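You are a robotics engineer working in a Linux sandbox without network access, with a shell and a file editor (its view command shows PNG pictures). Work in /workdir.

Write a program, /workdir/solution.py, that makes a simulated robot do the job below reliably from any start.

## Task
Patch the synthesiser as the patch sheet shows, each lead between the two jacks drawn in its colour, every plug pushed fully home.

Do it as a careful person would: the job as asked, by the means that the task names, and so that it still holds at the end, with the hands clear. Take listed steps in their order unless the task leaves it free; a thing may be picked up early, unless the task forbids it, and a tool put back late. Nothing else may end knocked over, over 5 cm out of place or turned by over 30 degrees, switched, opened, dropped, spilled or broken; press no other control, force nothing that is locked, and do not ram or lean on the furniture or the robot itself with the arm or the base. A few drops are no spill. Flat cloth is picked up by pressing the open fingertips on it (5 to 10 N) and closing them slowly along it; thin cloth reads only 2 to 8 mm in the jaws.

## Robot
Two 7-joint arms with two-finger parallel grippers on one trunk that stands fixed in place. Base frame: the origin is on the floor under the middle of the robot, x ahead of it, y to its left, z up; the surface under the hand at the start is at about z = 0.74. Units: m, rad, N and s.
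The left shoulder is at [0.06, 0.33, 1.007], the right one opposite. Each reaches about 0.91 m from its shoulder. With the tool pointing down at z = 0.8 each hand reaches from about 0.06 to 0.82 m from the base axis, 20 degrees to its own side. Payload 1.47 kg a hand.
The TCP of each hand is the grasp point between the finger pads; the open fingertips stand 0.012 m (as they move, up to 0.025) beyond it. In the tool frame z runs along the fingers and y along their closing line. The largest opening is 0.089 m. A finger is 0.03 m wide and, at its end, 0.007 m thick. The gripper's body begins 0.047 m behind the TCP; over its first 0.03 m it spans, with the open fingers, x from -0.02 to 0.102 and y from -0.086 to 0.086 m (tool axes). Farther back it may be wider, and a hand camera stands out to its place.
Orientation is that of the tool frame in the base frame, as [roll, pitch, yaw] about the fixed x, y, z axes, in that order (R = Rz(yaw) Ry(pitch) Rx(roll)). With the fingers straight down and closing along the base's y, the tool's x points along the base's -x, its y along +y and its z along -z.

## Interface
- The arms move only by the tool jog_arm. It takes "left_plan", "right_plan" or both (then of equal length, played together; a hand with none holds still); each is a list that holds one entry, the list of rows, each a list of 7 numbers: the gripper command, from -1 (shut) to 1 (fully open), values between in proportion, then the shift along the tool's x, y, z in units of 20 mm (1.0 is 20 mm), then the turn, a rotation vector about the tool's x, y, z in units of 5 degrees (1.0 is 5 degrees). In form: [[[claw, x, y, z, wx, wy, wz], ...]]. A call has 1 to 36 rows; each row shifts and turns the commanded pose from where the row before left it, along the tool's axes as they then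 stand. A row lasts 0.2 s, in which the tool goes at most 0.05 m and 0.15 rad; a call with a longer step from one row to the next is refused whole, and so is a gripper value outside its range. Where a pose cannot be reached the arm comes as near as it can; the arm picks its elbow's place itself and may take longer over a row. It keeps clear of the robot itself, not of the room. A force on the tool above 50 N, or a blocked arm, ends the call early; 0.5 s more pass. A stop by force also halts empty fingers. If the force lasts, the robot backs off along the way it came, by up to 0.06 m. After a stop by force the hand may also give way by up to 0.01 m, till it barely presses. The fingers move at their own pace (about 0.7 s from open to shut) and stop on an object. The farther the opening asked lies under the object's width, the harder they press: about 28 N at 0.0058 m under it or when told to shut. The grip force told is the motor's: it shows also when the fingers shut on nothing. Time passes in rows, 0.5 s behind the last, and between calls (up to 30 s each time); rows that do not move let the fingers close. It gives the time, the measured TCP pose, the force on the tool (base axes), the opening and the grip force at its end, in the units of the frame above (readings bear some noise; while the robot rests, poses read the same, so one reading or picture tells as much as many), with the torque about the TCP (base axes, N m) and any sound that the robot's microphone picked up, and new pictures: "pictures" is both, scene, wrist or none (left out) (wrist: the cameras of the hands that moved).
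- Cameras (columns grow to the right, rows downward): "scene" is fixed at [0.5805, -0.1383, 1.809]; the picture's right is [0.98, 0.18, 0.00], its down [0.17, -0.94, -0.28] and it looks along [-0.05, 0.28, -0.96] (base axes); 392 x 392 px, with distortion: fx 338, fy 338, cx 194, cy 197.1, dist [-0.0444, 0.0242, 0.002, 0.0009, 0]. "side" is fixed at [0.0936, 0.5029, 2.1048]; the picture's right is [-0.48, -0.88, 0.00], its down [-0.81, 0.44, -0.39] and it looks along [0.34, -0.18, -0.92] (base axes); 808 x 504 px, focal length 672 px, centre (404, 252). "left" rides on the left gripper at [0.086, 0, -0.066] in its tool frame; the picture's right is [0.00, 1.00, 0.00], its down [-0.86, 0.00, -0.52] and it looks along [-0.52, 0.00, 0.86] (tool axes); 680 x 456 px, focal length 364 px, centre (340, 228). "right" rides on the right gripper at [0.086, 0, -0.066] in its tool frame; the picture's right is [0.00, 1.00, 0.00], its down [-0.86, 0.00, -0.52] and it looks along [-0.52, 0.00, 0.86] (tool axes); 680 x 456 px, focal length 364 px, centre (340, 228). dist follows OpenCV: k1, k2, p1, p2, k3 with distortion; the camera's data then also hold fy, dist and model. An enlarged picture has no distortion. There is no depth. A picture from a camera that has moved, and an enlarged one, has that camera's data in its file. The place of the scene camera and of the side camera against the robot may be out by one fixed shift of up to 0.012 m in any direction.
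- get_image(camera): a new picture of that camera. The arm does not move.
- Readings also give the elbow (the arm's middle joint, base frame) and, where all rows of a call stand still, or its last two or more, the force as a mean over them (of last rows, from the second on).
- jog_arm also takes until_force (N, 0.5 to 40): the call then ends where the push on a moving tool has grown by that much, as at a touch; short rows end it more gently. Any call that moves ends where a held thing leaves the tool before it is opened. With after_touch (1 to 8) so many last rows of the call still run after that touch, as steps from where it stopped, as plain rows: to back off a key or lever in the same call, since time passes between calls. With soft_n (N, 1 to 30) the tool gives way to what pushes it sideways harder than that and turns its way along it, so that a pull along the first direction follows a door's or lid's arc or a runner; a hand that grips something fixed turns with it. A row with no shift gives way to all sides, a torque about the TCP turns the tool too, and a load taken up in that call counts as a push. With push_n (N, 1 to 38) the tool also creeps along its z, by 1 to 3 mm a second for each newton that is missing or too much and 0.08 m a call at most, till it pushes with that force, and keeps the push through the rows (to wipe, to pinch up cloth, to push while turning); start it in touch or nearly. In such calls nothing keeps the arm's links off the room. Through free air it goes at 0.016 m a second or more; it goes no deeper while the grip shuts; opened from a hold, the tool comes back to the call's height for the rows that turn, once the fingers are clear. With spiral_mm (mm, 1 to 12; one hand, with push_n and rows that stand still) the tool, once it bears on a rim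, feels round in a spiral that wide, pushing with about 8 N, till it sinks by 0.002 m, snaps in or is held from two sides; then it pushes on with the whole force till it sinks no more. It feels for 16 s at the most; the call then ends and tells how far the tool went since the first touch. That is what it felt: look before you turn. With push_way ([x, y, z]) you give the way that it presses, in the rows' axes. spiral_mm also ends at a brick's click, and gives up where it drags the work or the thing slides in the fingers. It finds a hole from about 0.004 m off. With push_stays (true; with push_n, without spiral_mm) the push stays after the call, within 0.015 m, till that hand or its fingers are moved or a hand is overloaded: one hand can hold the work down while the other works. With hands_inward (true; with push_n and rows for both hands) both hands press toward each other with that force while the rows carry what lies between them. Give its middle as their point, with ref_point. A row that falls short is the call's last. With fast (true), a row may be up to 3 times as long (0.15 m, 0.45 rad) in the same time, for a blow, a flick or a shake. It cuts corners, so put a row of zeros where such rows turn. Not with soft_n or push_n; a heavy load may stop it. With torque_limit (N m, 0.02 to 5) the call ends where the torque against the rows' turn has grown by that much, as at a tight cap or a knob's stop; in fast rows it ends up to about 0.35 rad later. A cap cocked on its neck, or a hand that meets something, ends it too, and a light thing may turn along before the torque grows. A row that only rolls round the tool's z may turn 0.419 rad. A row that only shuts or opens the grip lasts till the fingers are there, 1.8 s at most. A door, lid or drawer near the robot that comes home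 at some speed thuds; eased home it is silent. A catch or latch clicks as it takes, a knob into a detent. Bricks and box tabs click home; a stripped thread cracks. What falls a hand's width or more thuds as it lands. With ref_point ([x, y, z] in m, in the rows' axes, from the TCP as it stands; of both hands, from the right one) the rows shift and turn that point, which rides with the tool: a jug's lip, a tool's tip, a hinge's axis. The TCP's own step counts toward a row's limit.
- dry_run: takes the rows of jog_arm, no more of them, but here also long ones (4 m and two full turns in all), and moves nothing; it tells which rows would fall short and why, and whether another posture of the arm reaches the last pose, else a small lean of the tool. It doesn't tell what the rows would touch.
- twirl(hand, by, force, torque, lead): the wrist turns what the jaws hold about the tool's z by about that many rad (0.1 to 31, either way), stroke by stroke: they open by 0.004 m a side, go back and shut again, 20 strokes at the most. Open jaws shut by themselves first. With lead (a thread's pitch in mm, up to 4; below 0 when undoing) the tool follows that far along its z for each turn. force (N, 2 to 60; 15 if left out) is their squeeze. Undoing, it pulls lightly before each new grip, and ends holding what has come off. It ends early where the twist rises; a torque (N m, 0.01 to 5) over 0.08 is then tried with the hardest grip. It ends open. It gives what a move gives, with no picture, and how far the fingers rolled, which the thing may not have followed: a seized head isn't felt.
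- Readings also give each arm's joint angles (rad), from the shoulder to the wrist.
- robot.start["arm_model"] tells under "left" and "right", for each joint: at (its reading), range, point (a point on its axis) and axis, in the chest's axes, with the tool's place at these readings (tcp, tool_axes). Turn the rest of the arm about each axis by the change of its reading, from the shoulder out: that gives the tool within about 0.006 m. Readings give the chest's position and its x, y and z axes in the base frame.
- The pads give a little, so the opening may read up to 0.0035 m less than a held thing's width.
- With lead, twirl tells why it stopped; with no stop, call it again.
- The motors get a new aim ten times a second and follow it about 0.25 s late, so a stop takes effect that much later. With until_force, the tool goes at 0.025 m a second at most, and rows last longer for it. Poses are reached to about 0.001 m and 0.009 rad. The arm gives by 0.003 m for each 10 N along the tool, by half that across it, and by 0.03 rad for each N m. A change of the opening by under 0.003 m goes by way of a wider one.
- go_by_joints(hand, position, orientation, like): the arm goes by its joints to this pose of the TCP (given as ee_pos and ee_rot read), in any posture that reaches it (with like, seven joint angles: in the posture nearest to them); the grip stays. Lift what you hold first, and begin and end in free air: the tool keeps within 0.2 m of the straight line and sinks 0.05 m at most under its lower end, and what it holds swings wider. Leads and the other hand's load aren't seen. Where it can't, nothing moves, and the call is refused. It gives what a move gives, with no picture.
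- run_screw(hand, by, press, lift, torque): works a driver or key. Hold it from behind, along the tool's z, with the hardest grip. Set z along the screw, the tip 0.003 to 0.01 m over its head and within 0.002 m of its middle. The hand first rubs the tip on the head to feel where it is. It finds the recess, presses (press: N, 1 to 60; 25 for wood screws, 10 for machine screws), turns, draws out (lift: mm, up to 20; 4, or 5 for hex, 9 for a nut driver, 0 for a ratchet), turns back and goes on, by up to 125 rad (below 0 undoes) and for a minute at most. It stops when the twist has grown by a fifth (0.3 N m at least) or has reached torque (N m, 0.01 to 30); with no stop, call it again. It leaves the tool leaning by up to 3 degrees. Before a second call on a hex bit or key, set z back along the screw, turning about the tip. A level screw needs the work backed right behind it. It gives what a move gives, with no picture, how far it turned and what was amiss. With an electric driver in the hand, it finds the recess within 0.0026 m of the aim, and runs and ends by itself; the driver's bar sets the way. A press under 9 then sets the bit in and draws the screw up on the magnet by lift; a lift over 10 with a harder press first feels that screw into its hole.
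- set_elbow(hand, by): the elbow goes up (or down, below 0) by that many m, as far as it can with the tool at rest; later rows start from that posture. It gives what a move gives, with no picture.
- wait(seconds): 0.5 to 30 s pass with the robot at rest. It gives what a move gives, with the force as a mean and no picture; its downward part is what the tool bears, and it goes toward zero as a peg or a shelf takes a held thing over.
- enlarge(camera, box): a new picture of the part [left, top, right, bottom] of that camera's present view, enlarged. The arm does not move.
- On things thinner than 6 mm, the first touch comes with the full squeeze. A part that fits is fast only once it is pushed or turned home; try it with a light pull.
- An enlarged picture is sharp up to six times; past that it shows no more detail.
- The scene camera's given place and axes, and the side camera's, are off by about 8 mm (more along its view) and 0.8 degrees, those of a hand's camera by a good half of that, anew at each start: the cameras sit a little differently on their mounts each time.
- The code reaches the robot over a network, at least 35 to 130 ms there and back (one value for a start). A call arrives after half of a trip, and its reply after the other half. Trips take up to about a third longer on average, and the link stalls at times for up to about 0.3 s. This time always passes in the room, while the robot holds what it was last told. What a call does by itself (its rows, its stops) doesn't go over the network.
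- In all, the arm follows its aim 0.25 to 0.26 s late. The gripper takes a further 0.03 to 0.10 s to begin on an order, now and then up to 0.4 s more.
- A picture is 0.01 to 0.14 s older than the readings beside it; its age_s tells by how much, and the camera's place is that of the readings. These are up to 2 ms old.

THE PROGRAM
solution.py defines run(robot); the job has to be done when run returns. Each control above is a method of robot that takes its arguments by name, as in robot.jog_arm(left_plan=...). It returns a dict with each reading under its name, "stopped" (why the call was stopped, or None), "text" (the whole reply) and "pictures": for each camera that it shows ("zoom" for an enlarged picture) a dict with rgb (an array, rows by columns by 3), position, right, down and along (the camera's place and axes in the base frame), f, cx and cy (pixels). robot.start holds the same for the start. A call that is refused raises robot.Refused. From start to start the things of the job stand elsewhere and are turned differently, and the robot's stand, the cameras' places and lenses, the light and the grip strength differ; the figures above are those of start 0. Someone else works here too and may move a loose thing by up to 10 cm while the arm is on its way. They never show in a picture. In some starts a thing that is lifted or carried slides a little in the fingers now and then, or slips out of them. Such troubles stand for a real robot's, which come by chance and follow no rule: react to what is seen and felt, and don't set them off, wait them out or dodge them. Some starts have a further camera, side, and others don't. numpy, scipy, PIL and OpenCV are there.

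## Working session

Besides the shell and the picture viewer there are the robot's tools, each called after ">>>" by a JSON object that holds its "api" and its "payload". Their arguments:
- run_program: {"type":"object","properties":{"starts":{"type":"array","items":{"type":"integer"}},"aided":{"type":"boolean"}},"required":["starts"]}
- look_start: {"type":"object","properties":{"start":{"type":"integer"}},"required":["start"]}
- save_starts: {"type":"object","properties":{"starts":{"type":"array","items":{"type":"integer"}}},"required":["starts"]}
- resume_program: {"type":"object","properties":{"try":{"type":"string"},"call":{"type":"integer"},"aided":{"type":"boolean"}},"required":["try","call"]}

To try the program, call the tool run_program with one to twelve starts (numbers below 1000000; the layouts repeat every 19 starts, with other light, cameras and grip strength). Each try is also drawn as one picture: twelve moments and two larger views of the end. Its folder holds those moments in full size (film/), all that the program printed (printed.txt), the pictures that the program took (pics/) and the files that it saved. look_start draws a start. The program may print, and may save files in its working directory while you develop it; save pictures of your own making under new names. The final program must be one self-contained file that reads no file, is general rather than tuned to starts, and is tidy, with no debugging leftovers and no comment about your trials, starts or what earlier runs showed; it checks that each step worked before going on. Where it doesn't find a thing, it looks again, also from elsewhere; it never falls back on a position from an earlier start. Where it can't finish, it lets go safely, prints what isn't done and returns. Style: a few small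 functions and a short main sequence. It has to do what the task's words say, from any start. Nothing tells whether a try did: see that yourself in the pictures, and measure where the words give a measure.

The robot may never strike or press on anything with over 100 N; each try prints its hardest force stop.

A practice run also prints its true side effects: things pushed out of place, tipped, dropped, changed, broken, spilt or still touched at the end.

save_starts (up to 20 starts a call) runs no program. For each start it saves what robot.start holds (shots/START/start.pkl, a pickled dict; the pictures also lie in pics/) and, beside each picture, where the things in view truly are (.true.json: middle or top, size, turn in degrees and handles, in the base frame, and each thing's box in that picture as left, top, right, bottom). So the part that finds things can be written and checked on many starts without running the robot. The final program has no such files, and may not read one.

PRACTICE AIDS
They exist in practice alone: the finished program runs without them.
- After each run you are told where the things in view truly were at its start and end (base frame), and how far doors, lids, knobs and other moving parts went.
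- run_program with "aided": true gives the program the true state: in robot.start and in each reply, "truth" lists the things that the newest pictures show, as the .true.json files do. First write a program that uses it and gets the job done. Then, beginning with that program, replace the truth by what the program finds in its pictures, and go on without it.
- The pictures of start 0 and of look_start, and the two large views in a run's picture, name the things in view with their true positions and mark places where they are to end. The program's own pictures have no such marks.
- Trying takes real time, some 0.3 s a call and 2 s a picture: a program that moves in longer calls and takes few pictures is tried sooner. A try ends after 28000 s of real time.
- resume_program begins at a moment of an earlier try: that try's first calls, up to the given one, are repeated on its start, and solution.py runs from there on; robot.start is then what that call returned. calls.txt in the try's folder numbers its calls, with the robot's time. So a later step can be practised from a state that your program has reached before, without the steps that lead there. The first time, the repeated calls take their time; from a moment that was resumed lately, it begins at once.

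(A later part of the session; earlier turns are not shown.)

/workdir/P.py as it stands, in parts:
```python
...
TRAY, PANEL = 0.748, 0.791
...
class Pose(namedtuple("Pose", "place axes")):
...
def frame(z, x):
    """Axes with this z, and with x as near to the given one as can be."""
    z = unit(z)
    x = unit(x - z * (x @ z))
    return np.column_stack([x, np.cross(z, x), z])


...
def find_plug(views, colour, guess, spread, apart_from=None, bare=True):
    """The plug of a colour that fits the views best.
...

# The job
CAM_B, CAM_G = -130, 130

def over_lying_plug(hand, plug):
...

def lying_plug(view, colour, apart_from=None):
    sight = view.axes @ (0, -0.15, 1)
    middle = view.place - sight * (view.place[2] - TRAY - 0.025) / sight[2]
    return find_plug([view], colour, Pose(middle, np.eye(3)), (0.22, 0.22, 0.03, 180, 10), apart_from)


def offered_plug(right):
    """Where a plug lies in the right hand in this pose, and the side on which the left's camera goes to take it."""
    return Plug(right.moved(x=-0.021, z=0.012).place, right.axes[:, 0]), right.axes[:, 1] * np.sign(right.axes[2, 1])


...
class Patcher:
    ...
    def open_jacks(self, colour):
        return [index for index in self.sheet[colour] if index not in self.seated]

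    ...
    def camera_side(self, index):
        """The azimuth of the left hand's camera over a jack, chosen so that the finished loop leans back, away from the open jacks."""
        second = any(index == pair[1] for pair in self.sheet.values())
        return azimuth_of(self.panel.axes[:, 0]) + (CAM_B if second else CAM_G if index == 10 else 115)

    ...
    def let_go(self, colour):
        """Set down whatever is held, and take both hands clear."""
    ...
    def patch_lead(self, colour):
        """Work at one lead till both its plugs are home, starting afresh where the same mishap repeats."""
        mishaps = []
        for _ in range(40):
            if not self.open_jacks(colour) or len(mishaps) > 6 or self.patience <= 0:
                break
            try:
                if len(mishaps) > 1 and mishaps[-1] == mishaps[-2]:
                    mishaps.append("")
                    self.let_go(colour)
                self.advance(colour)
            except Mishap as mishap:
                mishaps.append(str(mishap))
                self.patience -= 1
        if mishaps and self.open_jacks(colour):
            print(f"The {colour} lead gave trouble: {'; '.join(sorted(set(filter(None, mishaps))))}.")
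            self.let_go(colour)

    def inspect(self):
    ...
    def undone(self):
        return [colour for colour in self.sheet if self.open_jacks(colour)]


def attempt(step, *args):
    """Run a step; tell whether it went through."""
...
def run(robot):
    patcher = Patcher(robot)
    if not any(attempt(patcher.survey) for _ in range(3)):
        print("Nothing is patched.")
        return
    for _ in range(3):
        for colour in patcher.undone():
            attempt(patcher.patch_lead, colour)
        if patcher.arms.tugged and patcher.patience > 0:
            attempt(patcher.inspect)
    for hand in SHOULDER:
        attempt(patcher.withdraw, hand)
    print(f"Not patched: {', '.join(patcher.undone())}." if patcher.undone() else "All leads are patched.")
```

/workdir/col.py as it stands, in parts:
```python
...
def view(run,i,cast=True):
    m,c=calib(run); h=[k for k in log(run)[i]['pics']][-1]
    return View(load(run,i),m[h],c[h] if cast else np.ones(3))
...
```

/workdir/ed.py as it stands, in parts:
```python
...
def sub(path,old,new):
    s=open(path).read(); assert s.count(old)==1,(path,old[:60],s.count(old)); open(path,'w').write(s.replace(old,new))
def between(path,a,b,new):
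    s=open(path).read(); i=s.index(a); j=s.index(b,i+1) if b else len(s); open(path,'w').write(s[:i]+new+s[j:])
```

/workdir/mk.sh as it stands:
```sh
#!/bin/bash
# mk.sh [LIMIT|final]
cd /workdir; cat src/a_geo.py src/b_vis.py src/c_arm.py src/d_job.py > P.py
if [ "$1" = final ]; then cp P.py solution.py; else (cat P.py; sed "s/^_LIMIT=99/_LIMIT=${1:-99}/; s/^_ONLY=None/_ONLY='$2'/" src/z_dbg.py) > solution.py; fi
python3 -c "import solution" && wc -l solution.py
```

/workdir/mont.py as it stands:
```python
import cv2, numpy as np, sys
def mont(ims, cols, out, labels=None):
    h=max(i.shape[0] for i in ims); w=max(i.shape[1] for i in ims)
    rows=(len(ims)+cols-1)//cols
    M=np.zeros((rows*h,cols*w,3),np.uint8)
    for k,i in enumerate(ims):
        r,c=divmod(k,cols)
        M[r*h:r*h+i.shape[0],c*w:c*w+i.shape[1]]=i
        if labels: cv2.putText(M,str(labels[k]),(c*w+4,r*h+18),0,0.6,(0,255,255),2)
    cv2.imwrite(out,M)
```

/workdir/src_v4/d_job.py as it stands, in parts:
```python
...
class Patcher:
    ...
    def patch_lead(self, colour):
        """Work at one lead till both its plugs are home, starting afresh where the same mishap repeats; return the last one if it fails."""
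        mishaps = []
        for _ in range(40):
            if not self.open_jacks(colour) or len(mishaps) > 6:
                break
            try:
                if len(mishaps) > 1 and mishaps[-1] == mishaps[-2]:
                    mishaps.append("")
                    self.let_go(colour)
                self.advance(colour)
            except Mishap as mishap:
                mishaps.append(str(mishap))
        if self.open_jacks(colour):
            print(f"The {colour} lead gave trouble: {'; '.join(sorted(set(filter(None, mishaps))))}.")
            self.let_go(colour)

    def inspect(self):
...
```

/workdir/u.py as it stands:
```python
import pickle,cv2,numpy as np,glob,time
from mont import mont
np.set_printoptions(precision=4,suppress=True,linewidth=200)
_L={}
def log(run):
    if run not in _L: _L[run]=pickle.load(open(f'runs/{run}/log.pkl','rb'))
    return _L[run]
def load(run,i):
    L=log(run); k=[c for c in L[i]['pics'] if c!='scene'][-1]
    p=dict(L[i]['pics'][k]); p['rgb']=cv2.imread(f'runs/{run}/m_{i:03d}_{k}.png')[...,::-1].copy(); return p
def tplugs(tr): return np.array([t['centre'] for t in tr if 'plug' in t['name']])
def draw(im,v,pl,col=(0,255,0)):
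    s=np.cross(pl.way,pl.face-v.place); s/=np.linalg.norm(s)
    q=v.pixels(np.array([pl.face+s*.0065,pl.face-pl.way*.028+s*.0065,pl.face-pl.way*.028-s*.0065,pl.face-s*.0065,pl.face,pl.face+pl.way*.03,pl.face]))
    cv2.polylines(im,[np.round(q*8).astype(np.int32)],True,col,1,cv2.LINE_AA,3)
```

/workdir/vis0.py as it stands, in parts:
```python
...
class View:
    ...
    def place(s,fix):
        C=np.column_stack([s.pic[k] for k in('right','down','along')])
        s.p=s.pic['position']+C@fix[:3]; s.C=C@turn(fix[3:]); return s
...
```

View /workdir/v/a.png

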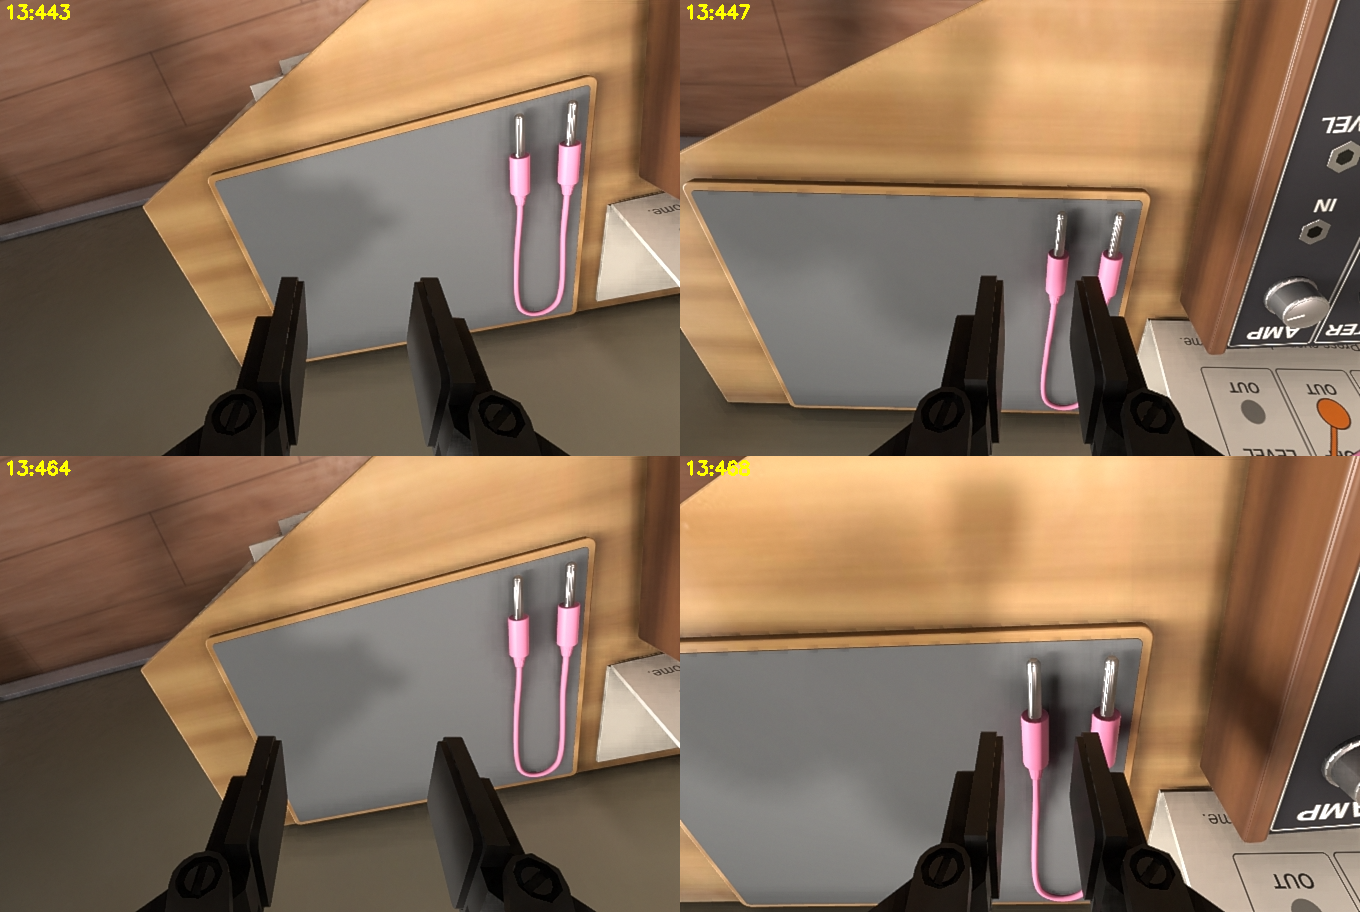

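```bash
cd /workdir && cat ed.py reg.py | head -60; python3 - <<'E'
from u import *
import glob
ys=[]
for d in glob.glob('runs/02[134]_*'):
    try: L=log(d[5:])
    except: continue
    for r in L:
        if r['name']=='calibrate':
            A=np.array(r['out'][0][1]); ys.append((int(d.split('start')[1])%19,round(np.degrees(np.arctan2(A[1,0],A[0,0])),1),np.round(r['out'][0][0][:2],2).tolist())); break
print(sorted(set(map(str,ys))))
L=log('024_start13')
print([round(r['cpu'],1) for r in L if r['name']=='find_plug'][:20])
E
```

```text
A,V,J,G,D='src/c_arm.py','src/b_vis.py','src/d_job.py','src/a_geo.py','src/z_dbg.py'
def sub(path,old,new):
    s=open(path).read(); assert s.count(old)==1,(path,old[:60],s.count(old)); open(path,'w').write(s.replace(old,new))
def between(path,a,b,new):
    s=open(path).read(); i=s.index(a); j=s.index(b,i+1) if b else len(s); open(path,'w').write(s[:i]+new+s[j:])
# reg.py 'glob' who-substr stride : re-run logged find_plug calls with present code
import sys,P
from col import *
from multiprocessing import Pool
def one(a):
    run,i=a; L=log(run); r=L[i]; A=r['args']
    vs=[view(run,k) for _,k in A[0]]
    ap=A[4] if len(A)>4 and A[4] is not None else None
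    p=P.find_plug(vs,A[1],P.Pose(*A[2]),A[3],Plug(*ap) if ap else None,**r['kw'])
    tr=L[A[0][-1][1]].get('truth'); e=None
    if tr and A[1] in('white','red','purple','yellow','blue'):
        T=tplugs(tr)
        if len(T): e=np.linalg.norm(T-(p.face-.005*p.way),axis=1).min()*1000
    return run,i,r['who'].split('.')[-1],A[1],r['out'][2],p.fit,np.linalg.norm(p.face-r['out'][0])*1000,e,p
if __name__=='__main__':
    jobs=[(d[5:],i) for d in sorted(glob.glob('runs/'+sys.argv[1])) for i,r in enumerate(log(d[5:])) if r['name']=='find_plug' and sys.argv[2] in r['who'].split('.')[-1]][::int(sys.argv[3])]
    R=Pool(2).map(one,jobs); pickle.dump(R,open('reg.pkl','wb'))
    for who in sorted({x[2] for x in R}):
        X=[x for x in R if x[2]==who]; new=np.array([x[5] for x in X]); es=[x[7] for x in X if x[7] is not None and x[5]>.45]
        print(who,len(X),'fit pct',np.percentile(new,[0,2,10,50]).round(2),'err',np.percentile(es,[50,90,100]).round(1) if es else '')
        print('  ',[(x[0][9:],x[1],x[3],round(x[4],2),round(x[5],2),round(x[6])) for x in sorted(X,key=lambda x:x[5])[:5]].__repr__().replace('np.float64','').replace(' ',''))
['(0, np.float64(-3.4), [0.52, 0.21])', '(1, np.float64(0.1), [0.52, 0.15])', '(10, np.float64(0.4), [0.58, 0.15])', '(10, np.float64(0.5), [0.58, 0.15])', '(10, np.float64(0.6), [0.57, 0.15])', '(12, np.float64(3.6), [0.56, 0.09])', '(12, np.float64(4.1), [0.56, 0.09])', '(13, np.float64(4.3), [0.52, 0.14])', '(13, np.float64(4.4), [0.52, 0.14])', '(13, np.float64(4.8), [0.52, 0.14])', '(15, np.float64(6.7), [0.52, 0.1])', '(16, np.float64(4.4), [0.62, 0.1])', '(16, np.float64(4.8), [0.62, 0.1])', '(18, np.float64(7.7), [0.51, 0.15])', '(18, np.float64(7.9), [0.51, 0.15])', '(18, np.float64(8.4), [0.51, 0.15])', '(18, np.float64(8.7), [0.51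, 0.15])', '(2, np.float64(-1.0), [0.57, 0.16])', '(4, np.float64(-0.8), [0.53, 0.13])', '(4, np.float64(0.6), [0.53, 0.14])', '(5, np.float64(-0.1), [0.53, 0.15])', '(5, np.float64(0.3), [0.53, 0.15])', '(6, np.float64(-0.2), [0.53, 0.17])', '(7, np.float64(0.0), [0.53, 0.19])', '(8, np.float64(-1.1), [0.52, 0.21])', '(9, np.float64(-1.1), [0.58, 0.14])']
[2.4, 1.6, 1.7, 1.8, 1.9, 0.8, 1.1, 1.1, 0.7, 2.2, 1.9, 1.8, 1.9, 2.2, 0.7, 1.1, 1.1, 0.9, 2.2, 1.9]
```

```bash
cd /workdir && python3 - <<'E'
from u import *
import glob
Z=[];bad=[]
for d in sorted(glob.glob('runs/02[1-4]_*')):
    try: L=log(d[5:])
    except: continue
    for i,r in enumerate(L):
        if r['name']=='find_plug' and r['who'].endswith('lying_plug') and r['out'][2]>.48 and 'get_image' in (L[i-1]['name'],L[i-2]['name']):
            z=r['out'][0][2]; Z.append(z)
            if z>.768: bad.append((d[5:],i,r['args'][1],round(z,3),round(r['out'][2],2)))
print(len(Z),np.percentile(Z,[0,5,50,90,95,99,100]).round(3)); print(bad)
import pickle; pickle.dump(bad,open('x/bad.pkl','wb'))
E
cat col.py | head -30
```

```text
671 [0.743 0.743 0.752 0.779 0.792 0.802 0.803]
[('021_start24680', 684, 'orange', np.float64(0.77), np.float64(0.71)), ('021_start24680', 999, 'green', np.float64(0.803), np.float64(0.56)), ('021_start24680', 1000, 'green', np.float64(0.787), np.float64(0.64)), ('021_start24680', 1389, 'orange', np.float64(0.783), np.float64(0.67)), ('021_start24680', 1427, 'orange', np.float64(0.792), np.float64(0.67)), ('021_start24680', 1510, 'orange', np.float64(0.779), np.float64(0.58)), ('021_start333', 626, 'orange', np.float64(0.776), np.float64(0.72)), ('021_start333', 1240, 'white', np.float64(0.779), np.float64(0.51)), ('021_start333', 1445, 'orange', np.float64(0.769), np.float64(0.81)), ('021_start333',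 1782, 'white', np.float64(0.791), np.float64(0.53)), ('021_start333', 1783, 'white', np.float64(0.802), np.float64(0.51)), ('021_start333', 1825, 'white', np.float64(0.801), np.float64(0.51)), ('021_start333', 1870, 'white', np.float64(0.803), np.float64(0.51)), ('021_start333', 1950, 'white', np.float64(0.791), np.float64(0.53)), ('021_start333', 1993, 'white', np.float64(0.793), np.float64(0.5)), ('021_start333', 2125, 'red', np.float64(0.783), np.float64(0.49)), ('021_start5678', 1616, 'yellow', np.float64(0.798), np.float64(0.5)), ('021_start5678', 2656, 'white', np.float64(0.802), np.float64(0.48)), ('021_start5678', 2731, 'white', np.float64(0.781), np.float64(0.5)), ('021_start5678', 2814, 'white', np.float64(0.791), np.float64(0.52)), ('021_start777777', 1198, 'white', np.float64(0.797), np.float64(0.53)), ('021_start777777', 1238, 'white', np.float64(0.78), np.float64(0.55)), ('021_start777777', 1239, 'white', np.float64(0.784), np.float64(0.53)), ('021_start777777', 1281, 'white', np.float64(0.787), np.float64(0.53)), ('021_start777777', 1282, 'white', np.float64(0.8), np.float64(0.53)), ('021_start777777', 1326, 'white', np.float64(0.802), np.float64(0.53)), ('021_start777777', 1369, 'white', np.float64(0.803), np.float64(0.49)), ('021_start777777', 1370, 'white', np.float64(0.791), np.float64(0.51)), ('021_start777777', 1414, 'white', np.float64(0.785), np.float64(0.53)), ('021_start777777', 1415, 'white', np.float64(0.802), np.float64(0.54)), ('021_start777777', 1621, 'purple', np.float64(0.775), np.float64(0.57)), ('021_start777777', 1650, 'purple', np.float64(0.773), np.float64(0.49)), ('021_start777777', 1713, 'purple', np.float64(0.796), np.float64(0.52)), ('021_start777777', 1742, 'purple', np.float64(0.773), np.float64(0.54)), ('021_start777777', 1771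, 'purple', np.float64(0.796), np.float64(0.58)), ('021_start777777', 1812, 'blue', np.float64(0.777), np.float64(0.58)), ('021_start777777', 1847, 'blue', np.float64(0.793), np.float64(0.58)), ('021_start777777', 1886, 'blue', np.float64(0.783), np.float64(0.61)), ('021_start777777', 1925, 'blue', np.float64(0.798), np.float64(0.58)), ('021_start777777', 1951, 'blue', np.float64(0.789), np.float64(0.5)), ('021_start777777', 1989, 'blue', np.float64(0.797), np.float64(0.59)), ('021_start777777', 1990, 'blue', np.float64(0.781), np.float64(0.56)), ('021_start777777', 2029, 'blue', np.float64(0.772), np.float64(0.56)), ('021_start777777', 2090, 'orange', np.float64(0.772), np.float64(0.51)), ('021_start777777', 2384, 'white', np.float64(0.789), np.float64(0.58)), ('021_start777777', 2385, 'white', np.float64(0.799), np.float64(0.6)), ('021_start777777', 2427, 'white', np.float64(0.798), np.float64(0.54)), ('021_start777777', 2472, 'white', np.float64(0.795), np.float64(0.53)), ('021_start777777', 2505, 'white', np.float64(0.768), np.float64(0.52)), ('021_start777777', 2541, 'white', np.float64(0.772), np.float64(0.49)), ('021_start777777', 2681, 'red', np.float64(0.784), np.float64(0.53)), ('021_start777777', 2780, 'purple', np.float64(0.782), np.float64(0.61)), ('021_start777777', 2819, 'purple', np.float64(0.786), np.float64(0.49)), ('021_start777777', 2820, 'purple', np.float64(0.797), np.float64(0.48)), ('021_start777777', 2858, 'purple', np.float64(0.79), np.float64(0.54)), ('021_start777777', 2896, 'purple', np.float64(0.783), np.float64(0.57)), ('021_start777777', 2897, 'purple', np.float64(0.794), np.float64(0.55)), ('021_start777777', 2935, 'purple', np.float64(0.793), np.float64(0.55)), ('021_start777777', 2936, 'purple', np.float64(0.78), np.float64(0.52)), ('021_start777777',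 2975, 'purple', np.float64(0.779), np.float64(0.56)), ('021_start777777', 2976, 'purple', np.float64(0.796), np.float64(0.57)), ('021_start777777', 3014, 'purple', np.float64(0.781), np.float64(0.6)), ('021_start777777', 3015, 'purple', np.float64(0.794), np.float64(0.56)), ('021_start777777', 3103, 'yellow', np.float64(0.797), np.float64(0.56)), ('021_start777777', 3159, 'yellow', np.float64(0.773), np.float64(0.57)), ('021_start777777', 3160, 'yellow', np.float64(0.8), np.float64(0.59)), ('021_start777777', 3188, 'yellow', np.float64(0.775), np.float64(0.59)), ('021_start777777', 3215, 'yellow', np.float64(0.786), np.float64(0.55)), ('021_start777777', 3256, 'blue', np.float64(0.781), np.float64(0.62)), ('021_start777777', 3257, 'blue', np.float64(0.776), np.float64(0.6)), ('021_start777777', 3295, 'blue', np.float64(0.792), np.float64(0.59)), ('021_start777777', 3296, 'blue', np.float64(0.775), np.float64(0.59)), ('021_start777777', 3334, 'blue', np.float64(0.787), np.float64(0.64)), ('021_start777777', 3335, 'blue', np.float64(0.772), np.float64(0.67)), ('021_start777777', 3373, 'blue', np.float64(0.794), np.float64(0.6)), ('021_start777777', 3374, 'blue', np.float64(0.772), np.float64(0.64)), ('021_start777777', 3412, 'blue', np.float64(0.785), np.float64(0.65)), ('021_start777777', 3451, 'blue', np.float64(0.78), np.float64(0.63)), ('021_start777777', 3452, 'blue', np.float64(0.802), np.float64(0.61)), ('021_start777777', 3490, 'blue', np.float64(0.796), np.float64(0.62)), ('021_start777777', 3491, 'blue', np.float64(0.786), np.float64(0.61)), ('021_start777777', 3529, 'green', np.float64(0.773), np.float64(0.48)), ('021_start777777', 4110, 'orange', np.float64(0.803), np.float64(0.62)), ('023_start1012', 365, 'yellow', np.float64(0.77), np.float64(0.64)), ('023_start1012',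 482, 'yellow', np.float64(0.773), np.float64(0.68)), ('023_start1025', 479, 'blue', np.float64(0.77), np.float64(0.81)), ('023_start1025', 507, 'blue', np.float64(0.783), np.float64(0.82)), ('023_start1025', 536, 'blue', np.float64(0.771), np.float64(0.8)), ('024_start13', 444, 'pink', np.float64(0.795), np.float64(0.7)), ('024_start13', 445, 'pink', np.float64(0.793), np.float64(0.67))]
import P,sys,re
from u import *
from P import View,Plug,unit
def calib(run):
    L=log(run); m=[r for r in L if r['name']=='calibrate'][-1]['out'][1]
    cs=[r for r in L if r['name']=='colour_cast']; cast={}
    for r in cs: cast[[c for c in L[r['args'][0][1]]['pics']][-1]]=r['out']
    return m,cast
def view(run,i,cast=True):
    m,c=calib(run); h=[k for k in log(run)[i]['pics']][-1]
    return View(load(run,i),m[h],c[h] if cast else np.ones(3))
if __name__=='__main__':
    D=[]
    for d in sorted(glob.glob('runs/01[01]_*')):
        run=d[5:]; L=log(run); m,cast=calib(run)
        print(run,{h:c.round(2).tolist() for h,c in cast.items()})
        for i,r in enumerate(L):
            if r['name']=='find_plug':
                face,way,fit=r['out']; col=r['args'][1]
                if fit<(.6 if 'lying' in r['who'] else .25): continue
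                k=r['args'][0][-1][1]; v=view(run,k,False); h=[c for c in L[k]['pics']][-1]
                s=unit(np.cross(way,face-v.place)); n=np.cross(way,s)
                pts=np.array([[face-way*a/1000+s*o/1000+n*.005 for a in (4,14,24) for o in (-3,0,3)]])
                for c in v.sample(pts)[0]: D.append((col,run,i,c,cast[h]))
    pickle.dump(D,open('cols.pkl','wb'))
    import matplotlib; matplotlib.use('Agg'); import matplotlib.pyplot as plt
    fig,ax=plt.subplots(2,4,figsize=(14,7))
    for a,col in zip(ax.ravel(),P.TONES):
        X=np.array([d[3]/d[4] for d in D if d[0]==col]); o=np.argsort(P.TONES[col])
        a.plot(X[:,o[1]],X[:,o[2]],'r.',ms=2); a.plot(X[:,o[1]],X[:,o[0]],'b.',ms=2); a.set_title(col); a.set_xlim(0,270); a.set_ylim(0,270); a.grid()
```

```bash
cd /workdir && cp -r src src_v5 && python3 - <<'E'
from ed import *
sub(J,"# The job\nCAM_B, CAM_G = -130, 130\n","# The job\n")
between(J,"def lying_plug(","def offered_plug",'''def lying_plug(view, colour, apart_from=None):
    """The likeliest plug of a colour in view, lying on a tray or on top of something."""
    sight = view.axes @ (0, -0.15, 1)
    middles = [view.place - sight * (view.place[2] - height) / sight[2] for height in (TRAY + 0.01, TRAY + 0.04)]
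    plugs = [find_plug([view], colour, Pose(middle, np.eye(3)), (0.22, 0.22, 0.015, 180, 10), apart_from) for middle in middles]
    return max(plugs, key=lambda plug: plug.fit)


''')
sub(J,"(CAM_B if second else CAM_G if index == 10 else 115)","(-132 if second else 120)")
sub(J,'''        if mishaps and self.open_jacks(colour):
            print(f"The {colour} lead gave trouble: {'; '.join(sorted(set(filter(None, mishaps))))}.")
            self.let_go(colour)
''','''        if self.open_jacks(colour):
            print(f"The {colour} lead is put aside: {'; '.join(sorted(set(filter(None, mishaps))))}.")
            self.let_go(colour)
''')
sub(J,'''        for colour in patcher.undone():
            attempt(patcher.patch_lead, colour)
''','''        for colour in patcher.undone():
            if patcher.patience > 0:
                attempt(patcher.patch_lead, colour)
''')
E
./mk.sh 9 >/dev/null; cat > t14.py <<'E'
import P,sys
from col import *
from multiprocessing import Pool
def one(a):
    run,i=a; L=log(run); r=L[i]; A=r['args']
    v=view(run,A[0][0][1]); p=P.lying_plug(v,A[1])
    return run,i,A[1],round(r['out'][2],2),round(p.fit,2),round(r['out'][0][2],3),round(p.face[2],3)
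jobs=[('024_start13',444),('023_start1012',365),('023_start1012',482),('023_start1025',479),('023_start1025',507)]
for d in sorted(glob.glob('runs/02[34]_*')):
    try: L=log(d[5:])
    except: continue
    jobs+=[(d[5:],i) for i,r in enumerate(L) if r['name']=='find_plug' and r['who'].endswith('lying_plug') and L[i-1]['name']=='get_image'][:8][::2]
R=Pool(2).map(one,jobs)
for x in R[:5]: print(x)
X=np.array([x[3:] for x in R[5:]]); print(len(X),'dfit',np.percentile(X[:,1]-X[:,0],[0,10,50,90,100]).round(2),'z old',np.percentile(X[:,2],[0,50,90,100]),'z new',np.percentile(X[:,3],[0,50,90,100]))
print([x for x in R[5:] if x[6]>.765 or x[4]<x[3]-.05])
E
time python3 t14.py
```

```text
('024_start13', 444, 'pink', np.float64(0.7), np.float64(0.7), np.float64(0.795), np.float64(0.8))
('023_start1012', 365, 'yellow', np.float64(0.64), np.float64(0.66), np.float64(0.77), np.float64(0.752))
('023_start1012', 482, 'yellow', np.float64(0.68), np.float64(0.74), np.float64(0.773), np.float64(0.757))
('023_start1025', 479, 'blue', np.float64(0.81), np.float64(0.83), np.float64(0.77), np.float64(0.759))
('023_start1025', 507, 'blue', np.float64(0.82), np.float64(0.84), np.float64(0.783), np.float64(0.762))
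68 dfit [-0.02 -0.01  0.    0.01  0.05] z old [0.743  0.746  0.7543 0.795 ] z new [0.743 0.746 0.754 0.803]
[('023_start1016', 358, 'yellow', np.float64(0.1), np.float64(0.12), np.float64(0.754), np.float64(0.803)), ('024_start13', 444, 'pink', np.float64(0.7), np.float64(0.7), np.float64(0.795), np.float64(0.8))]
real	2m19.313s
user	4m6.039s
sys	0m5.521s
```

```bash
cd /workdir && python3 - <<'E'
import P
from col import *
for i in (443,464):
    v=view('024_start13',i)
    sight = v.axes @ (0, -0.15, 1)
    for h in (P.TRAY+.01,P.TRAY+.04):
        m=v.place - sight * (v.place[2] - h) / sight[2]
        p=P.find_plug([v],'pink',P.Pose(m,np.eye(3)),(0.22,0.22,0.015,180,10)); print(i,h,p.face.round(3),p.way.round(2),round(p.fit,2))
    for f in ([.616,-.099,.751],[.614,-.066,.753]):
        p=P.find_plug([v],'pink',P.Pose(np.array(f),P.frame(P.UP,np.array([-1.,0,0]))),(0.01,0.01,0.006,15,10)); print(i,'local',p.face.round(3),p.way.round(2),round(p.fit,2))
E
```

```text
443 0.758 [ 0.615 -0.066  0.755] [-0.98  0.09 -0.16] 0.7
443 0.788 [ 0.59  -0.118  0.8  ] [-0.99 -0.04  0.12] 0.7
443 local [ 0.617 -0.099  0.75 ] [-0.98  0.06 -0.17] 0.67
443 local [ 0.618 -0.063  0.747] [-0.98  0.09 -0.17] 0.72
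464 0.758 [ 0.614 -0.067  0.756] [-0.99  0.09 -0.14] 0.79
464 0.788 [ 0.59  -0.117  0.798] [-0.99 -0.03  0.1 ] 0.69
464 local [ 0.617 -0.098  0.749] [-0.99  0.06 -0.15] 0.78
464 local [ 0.616 -0.065  0.753] [-0.98  0.1  -0.17] 0.81
```

```bash
cd /workdir && python3 - <<'E'
from ed import *
sub(J,"return max(plugs, key=lambda plug: plug.fit)","return max(plugs, key=lambda plug: plug.fit - 1.5 * plug.face[2])")
sub(J,'"""The likeliest plug of a colour in view, lying on a tray or on top of something."""','"""The best plug of a colour in view: on a tray or, if that fits clearly better, on top of something."""')
sub(D,"_MAXM=2","_MAXM=7")
E
./mk.sh 9; python3 -c "
print([(s,s%19) for s in range(3002,3021)])"
```

```text
1120 solution.py
[(3002, 0), (3003, 1), (3004, 2), (3005, 3), (3006, 4), (3007, 5), (3008, 6), (3009, 7), (3010, 8), (3011, 9), (3012, 10), (3013, 11), (3014, 12), (3015, 13), (3016, 14), (3017, 15), (3018, 16), (3019, 17), (3020, 18)]
```

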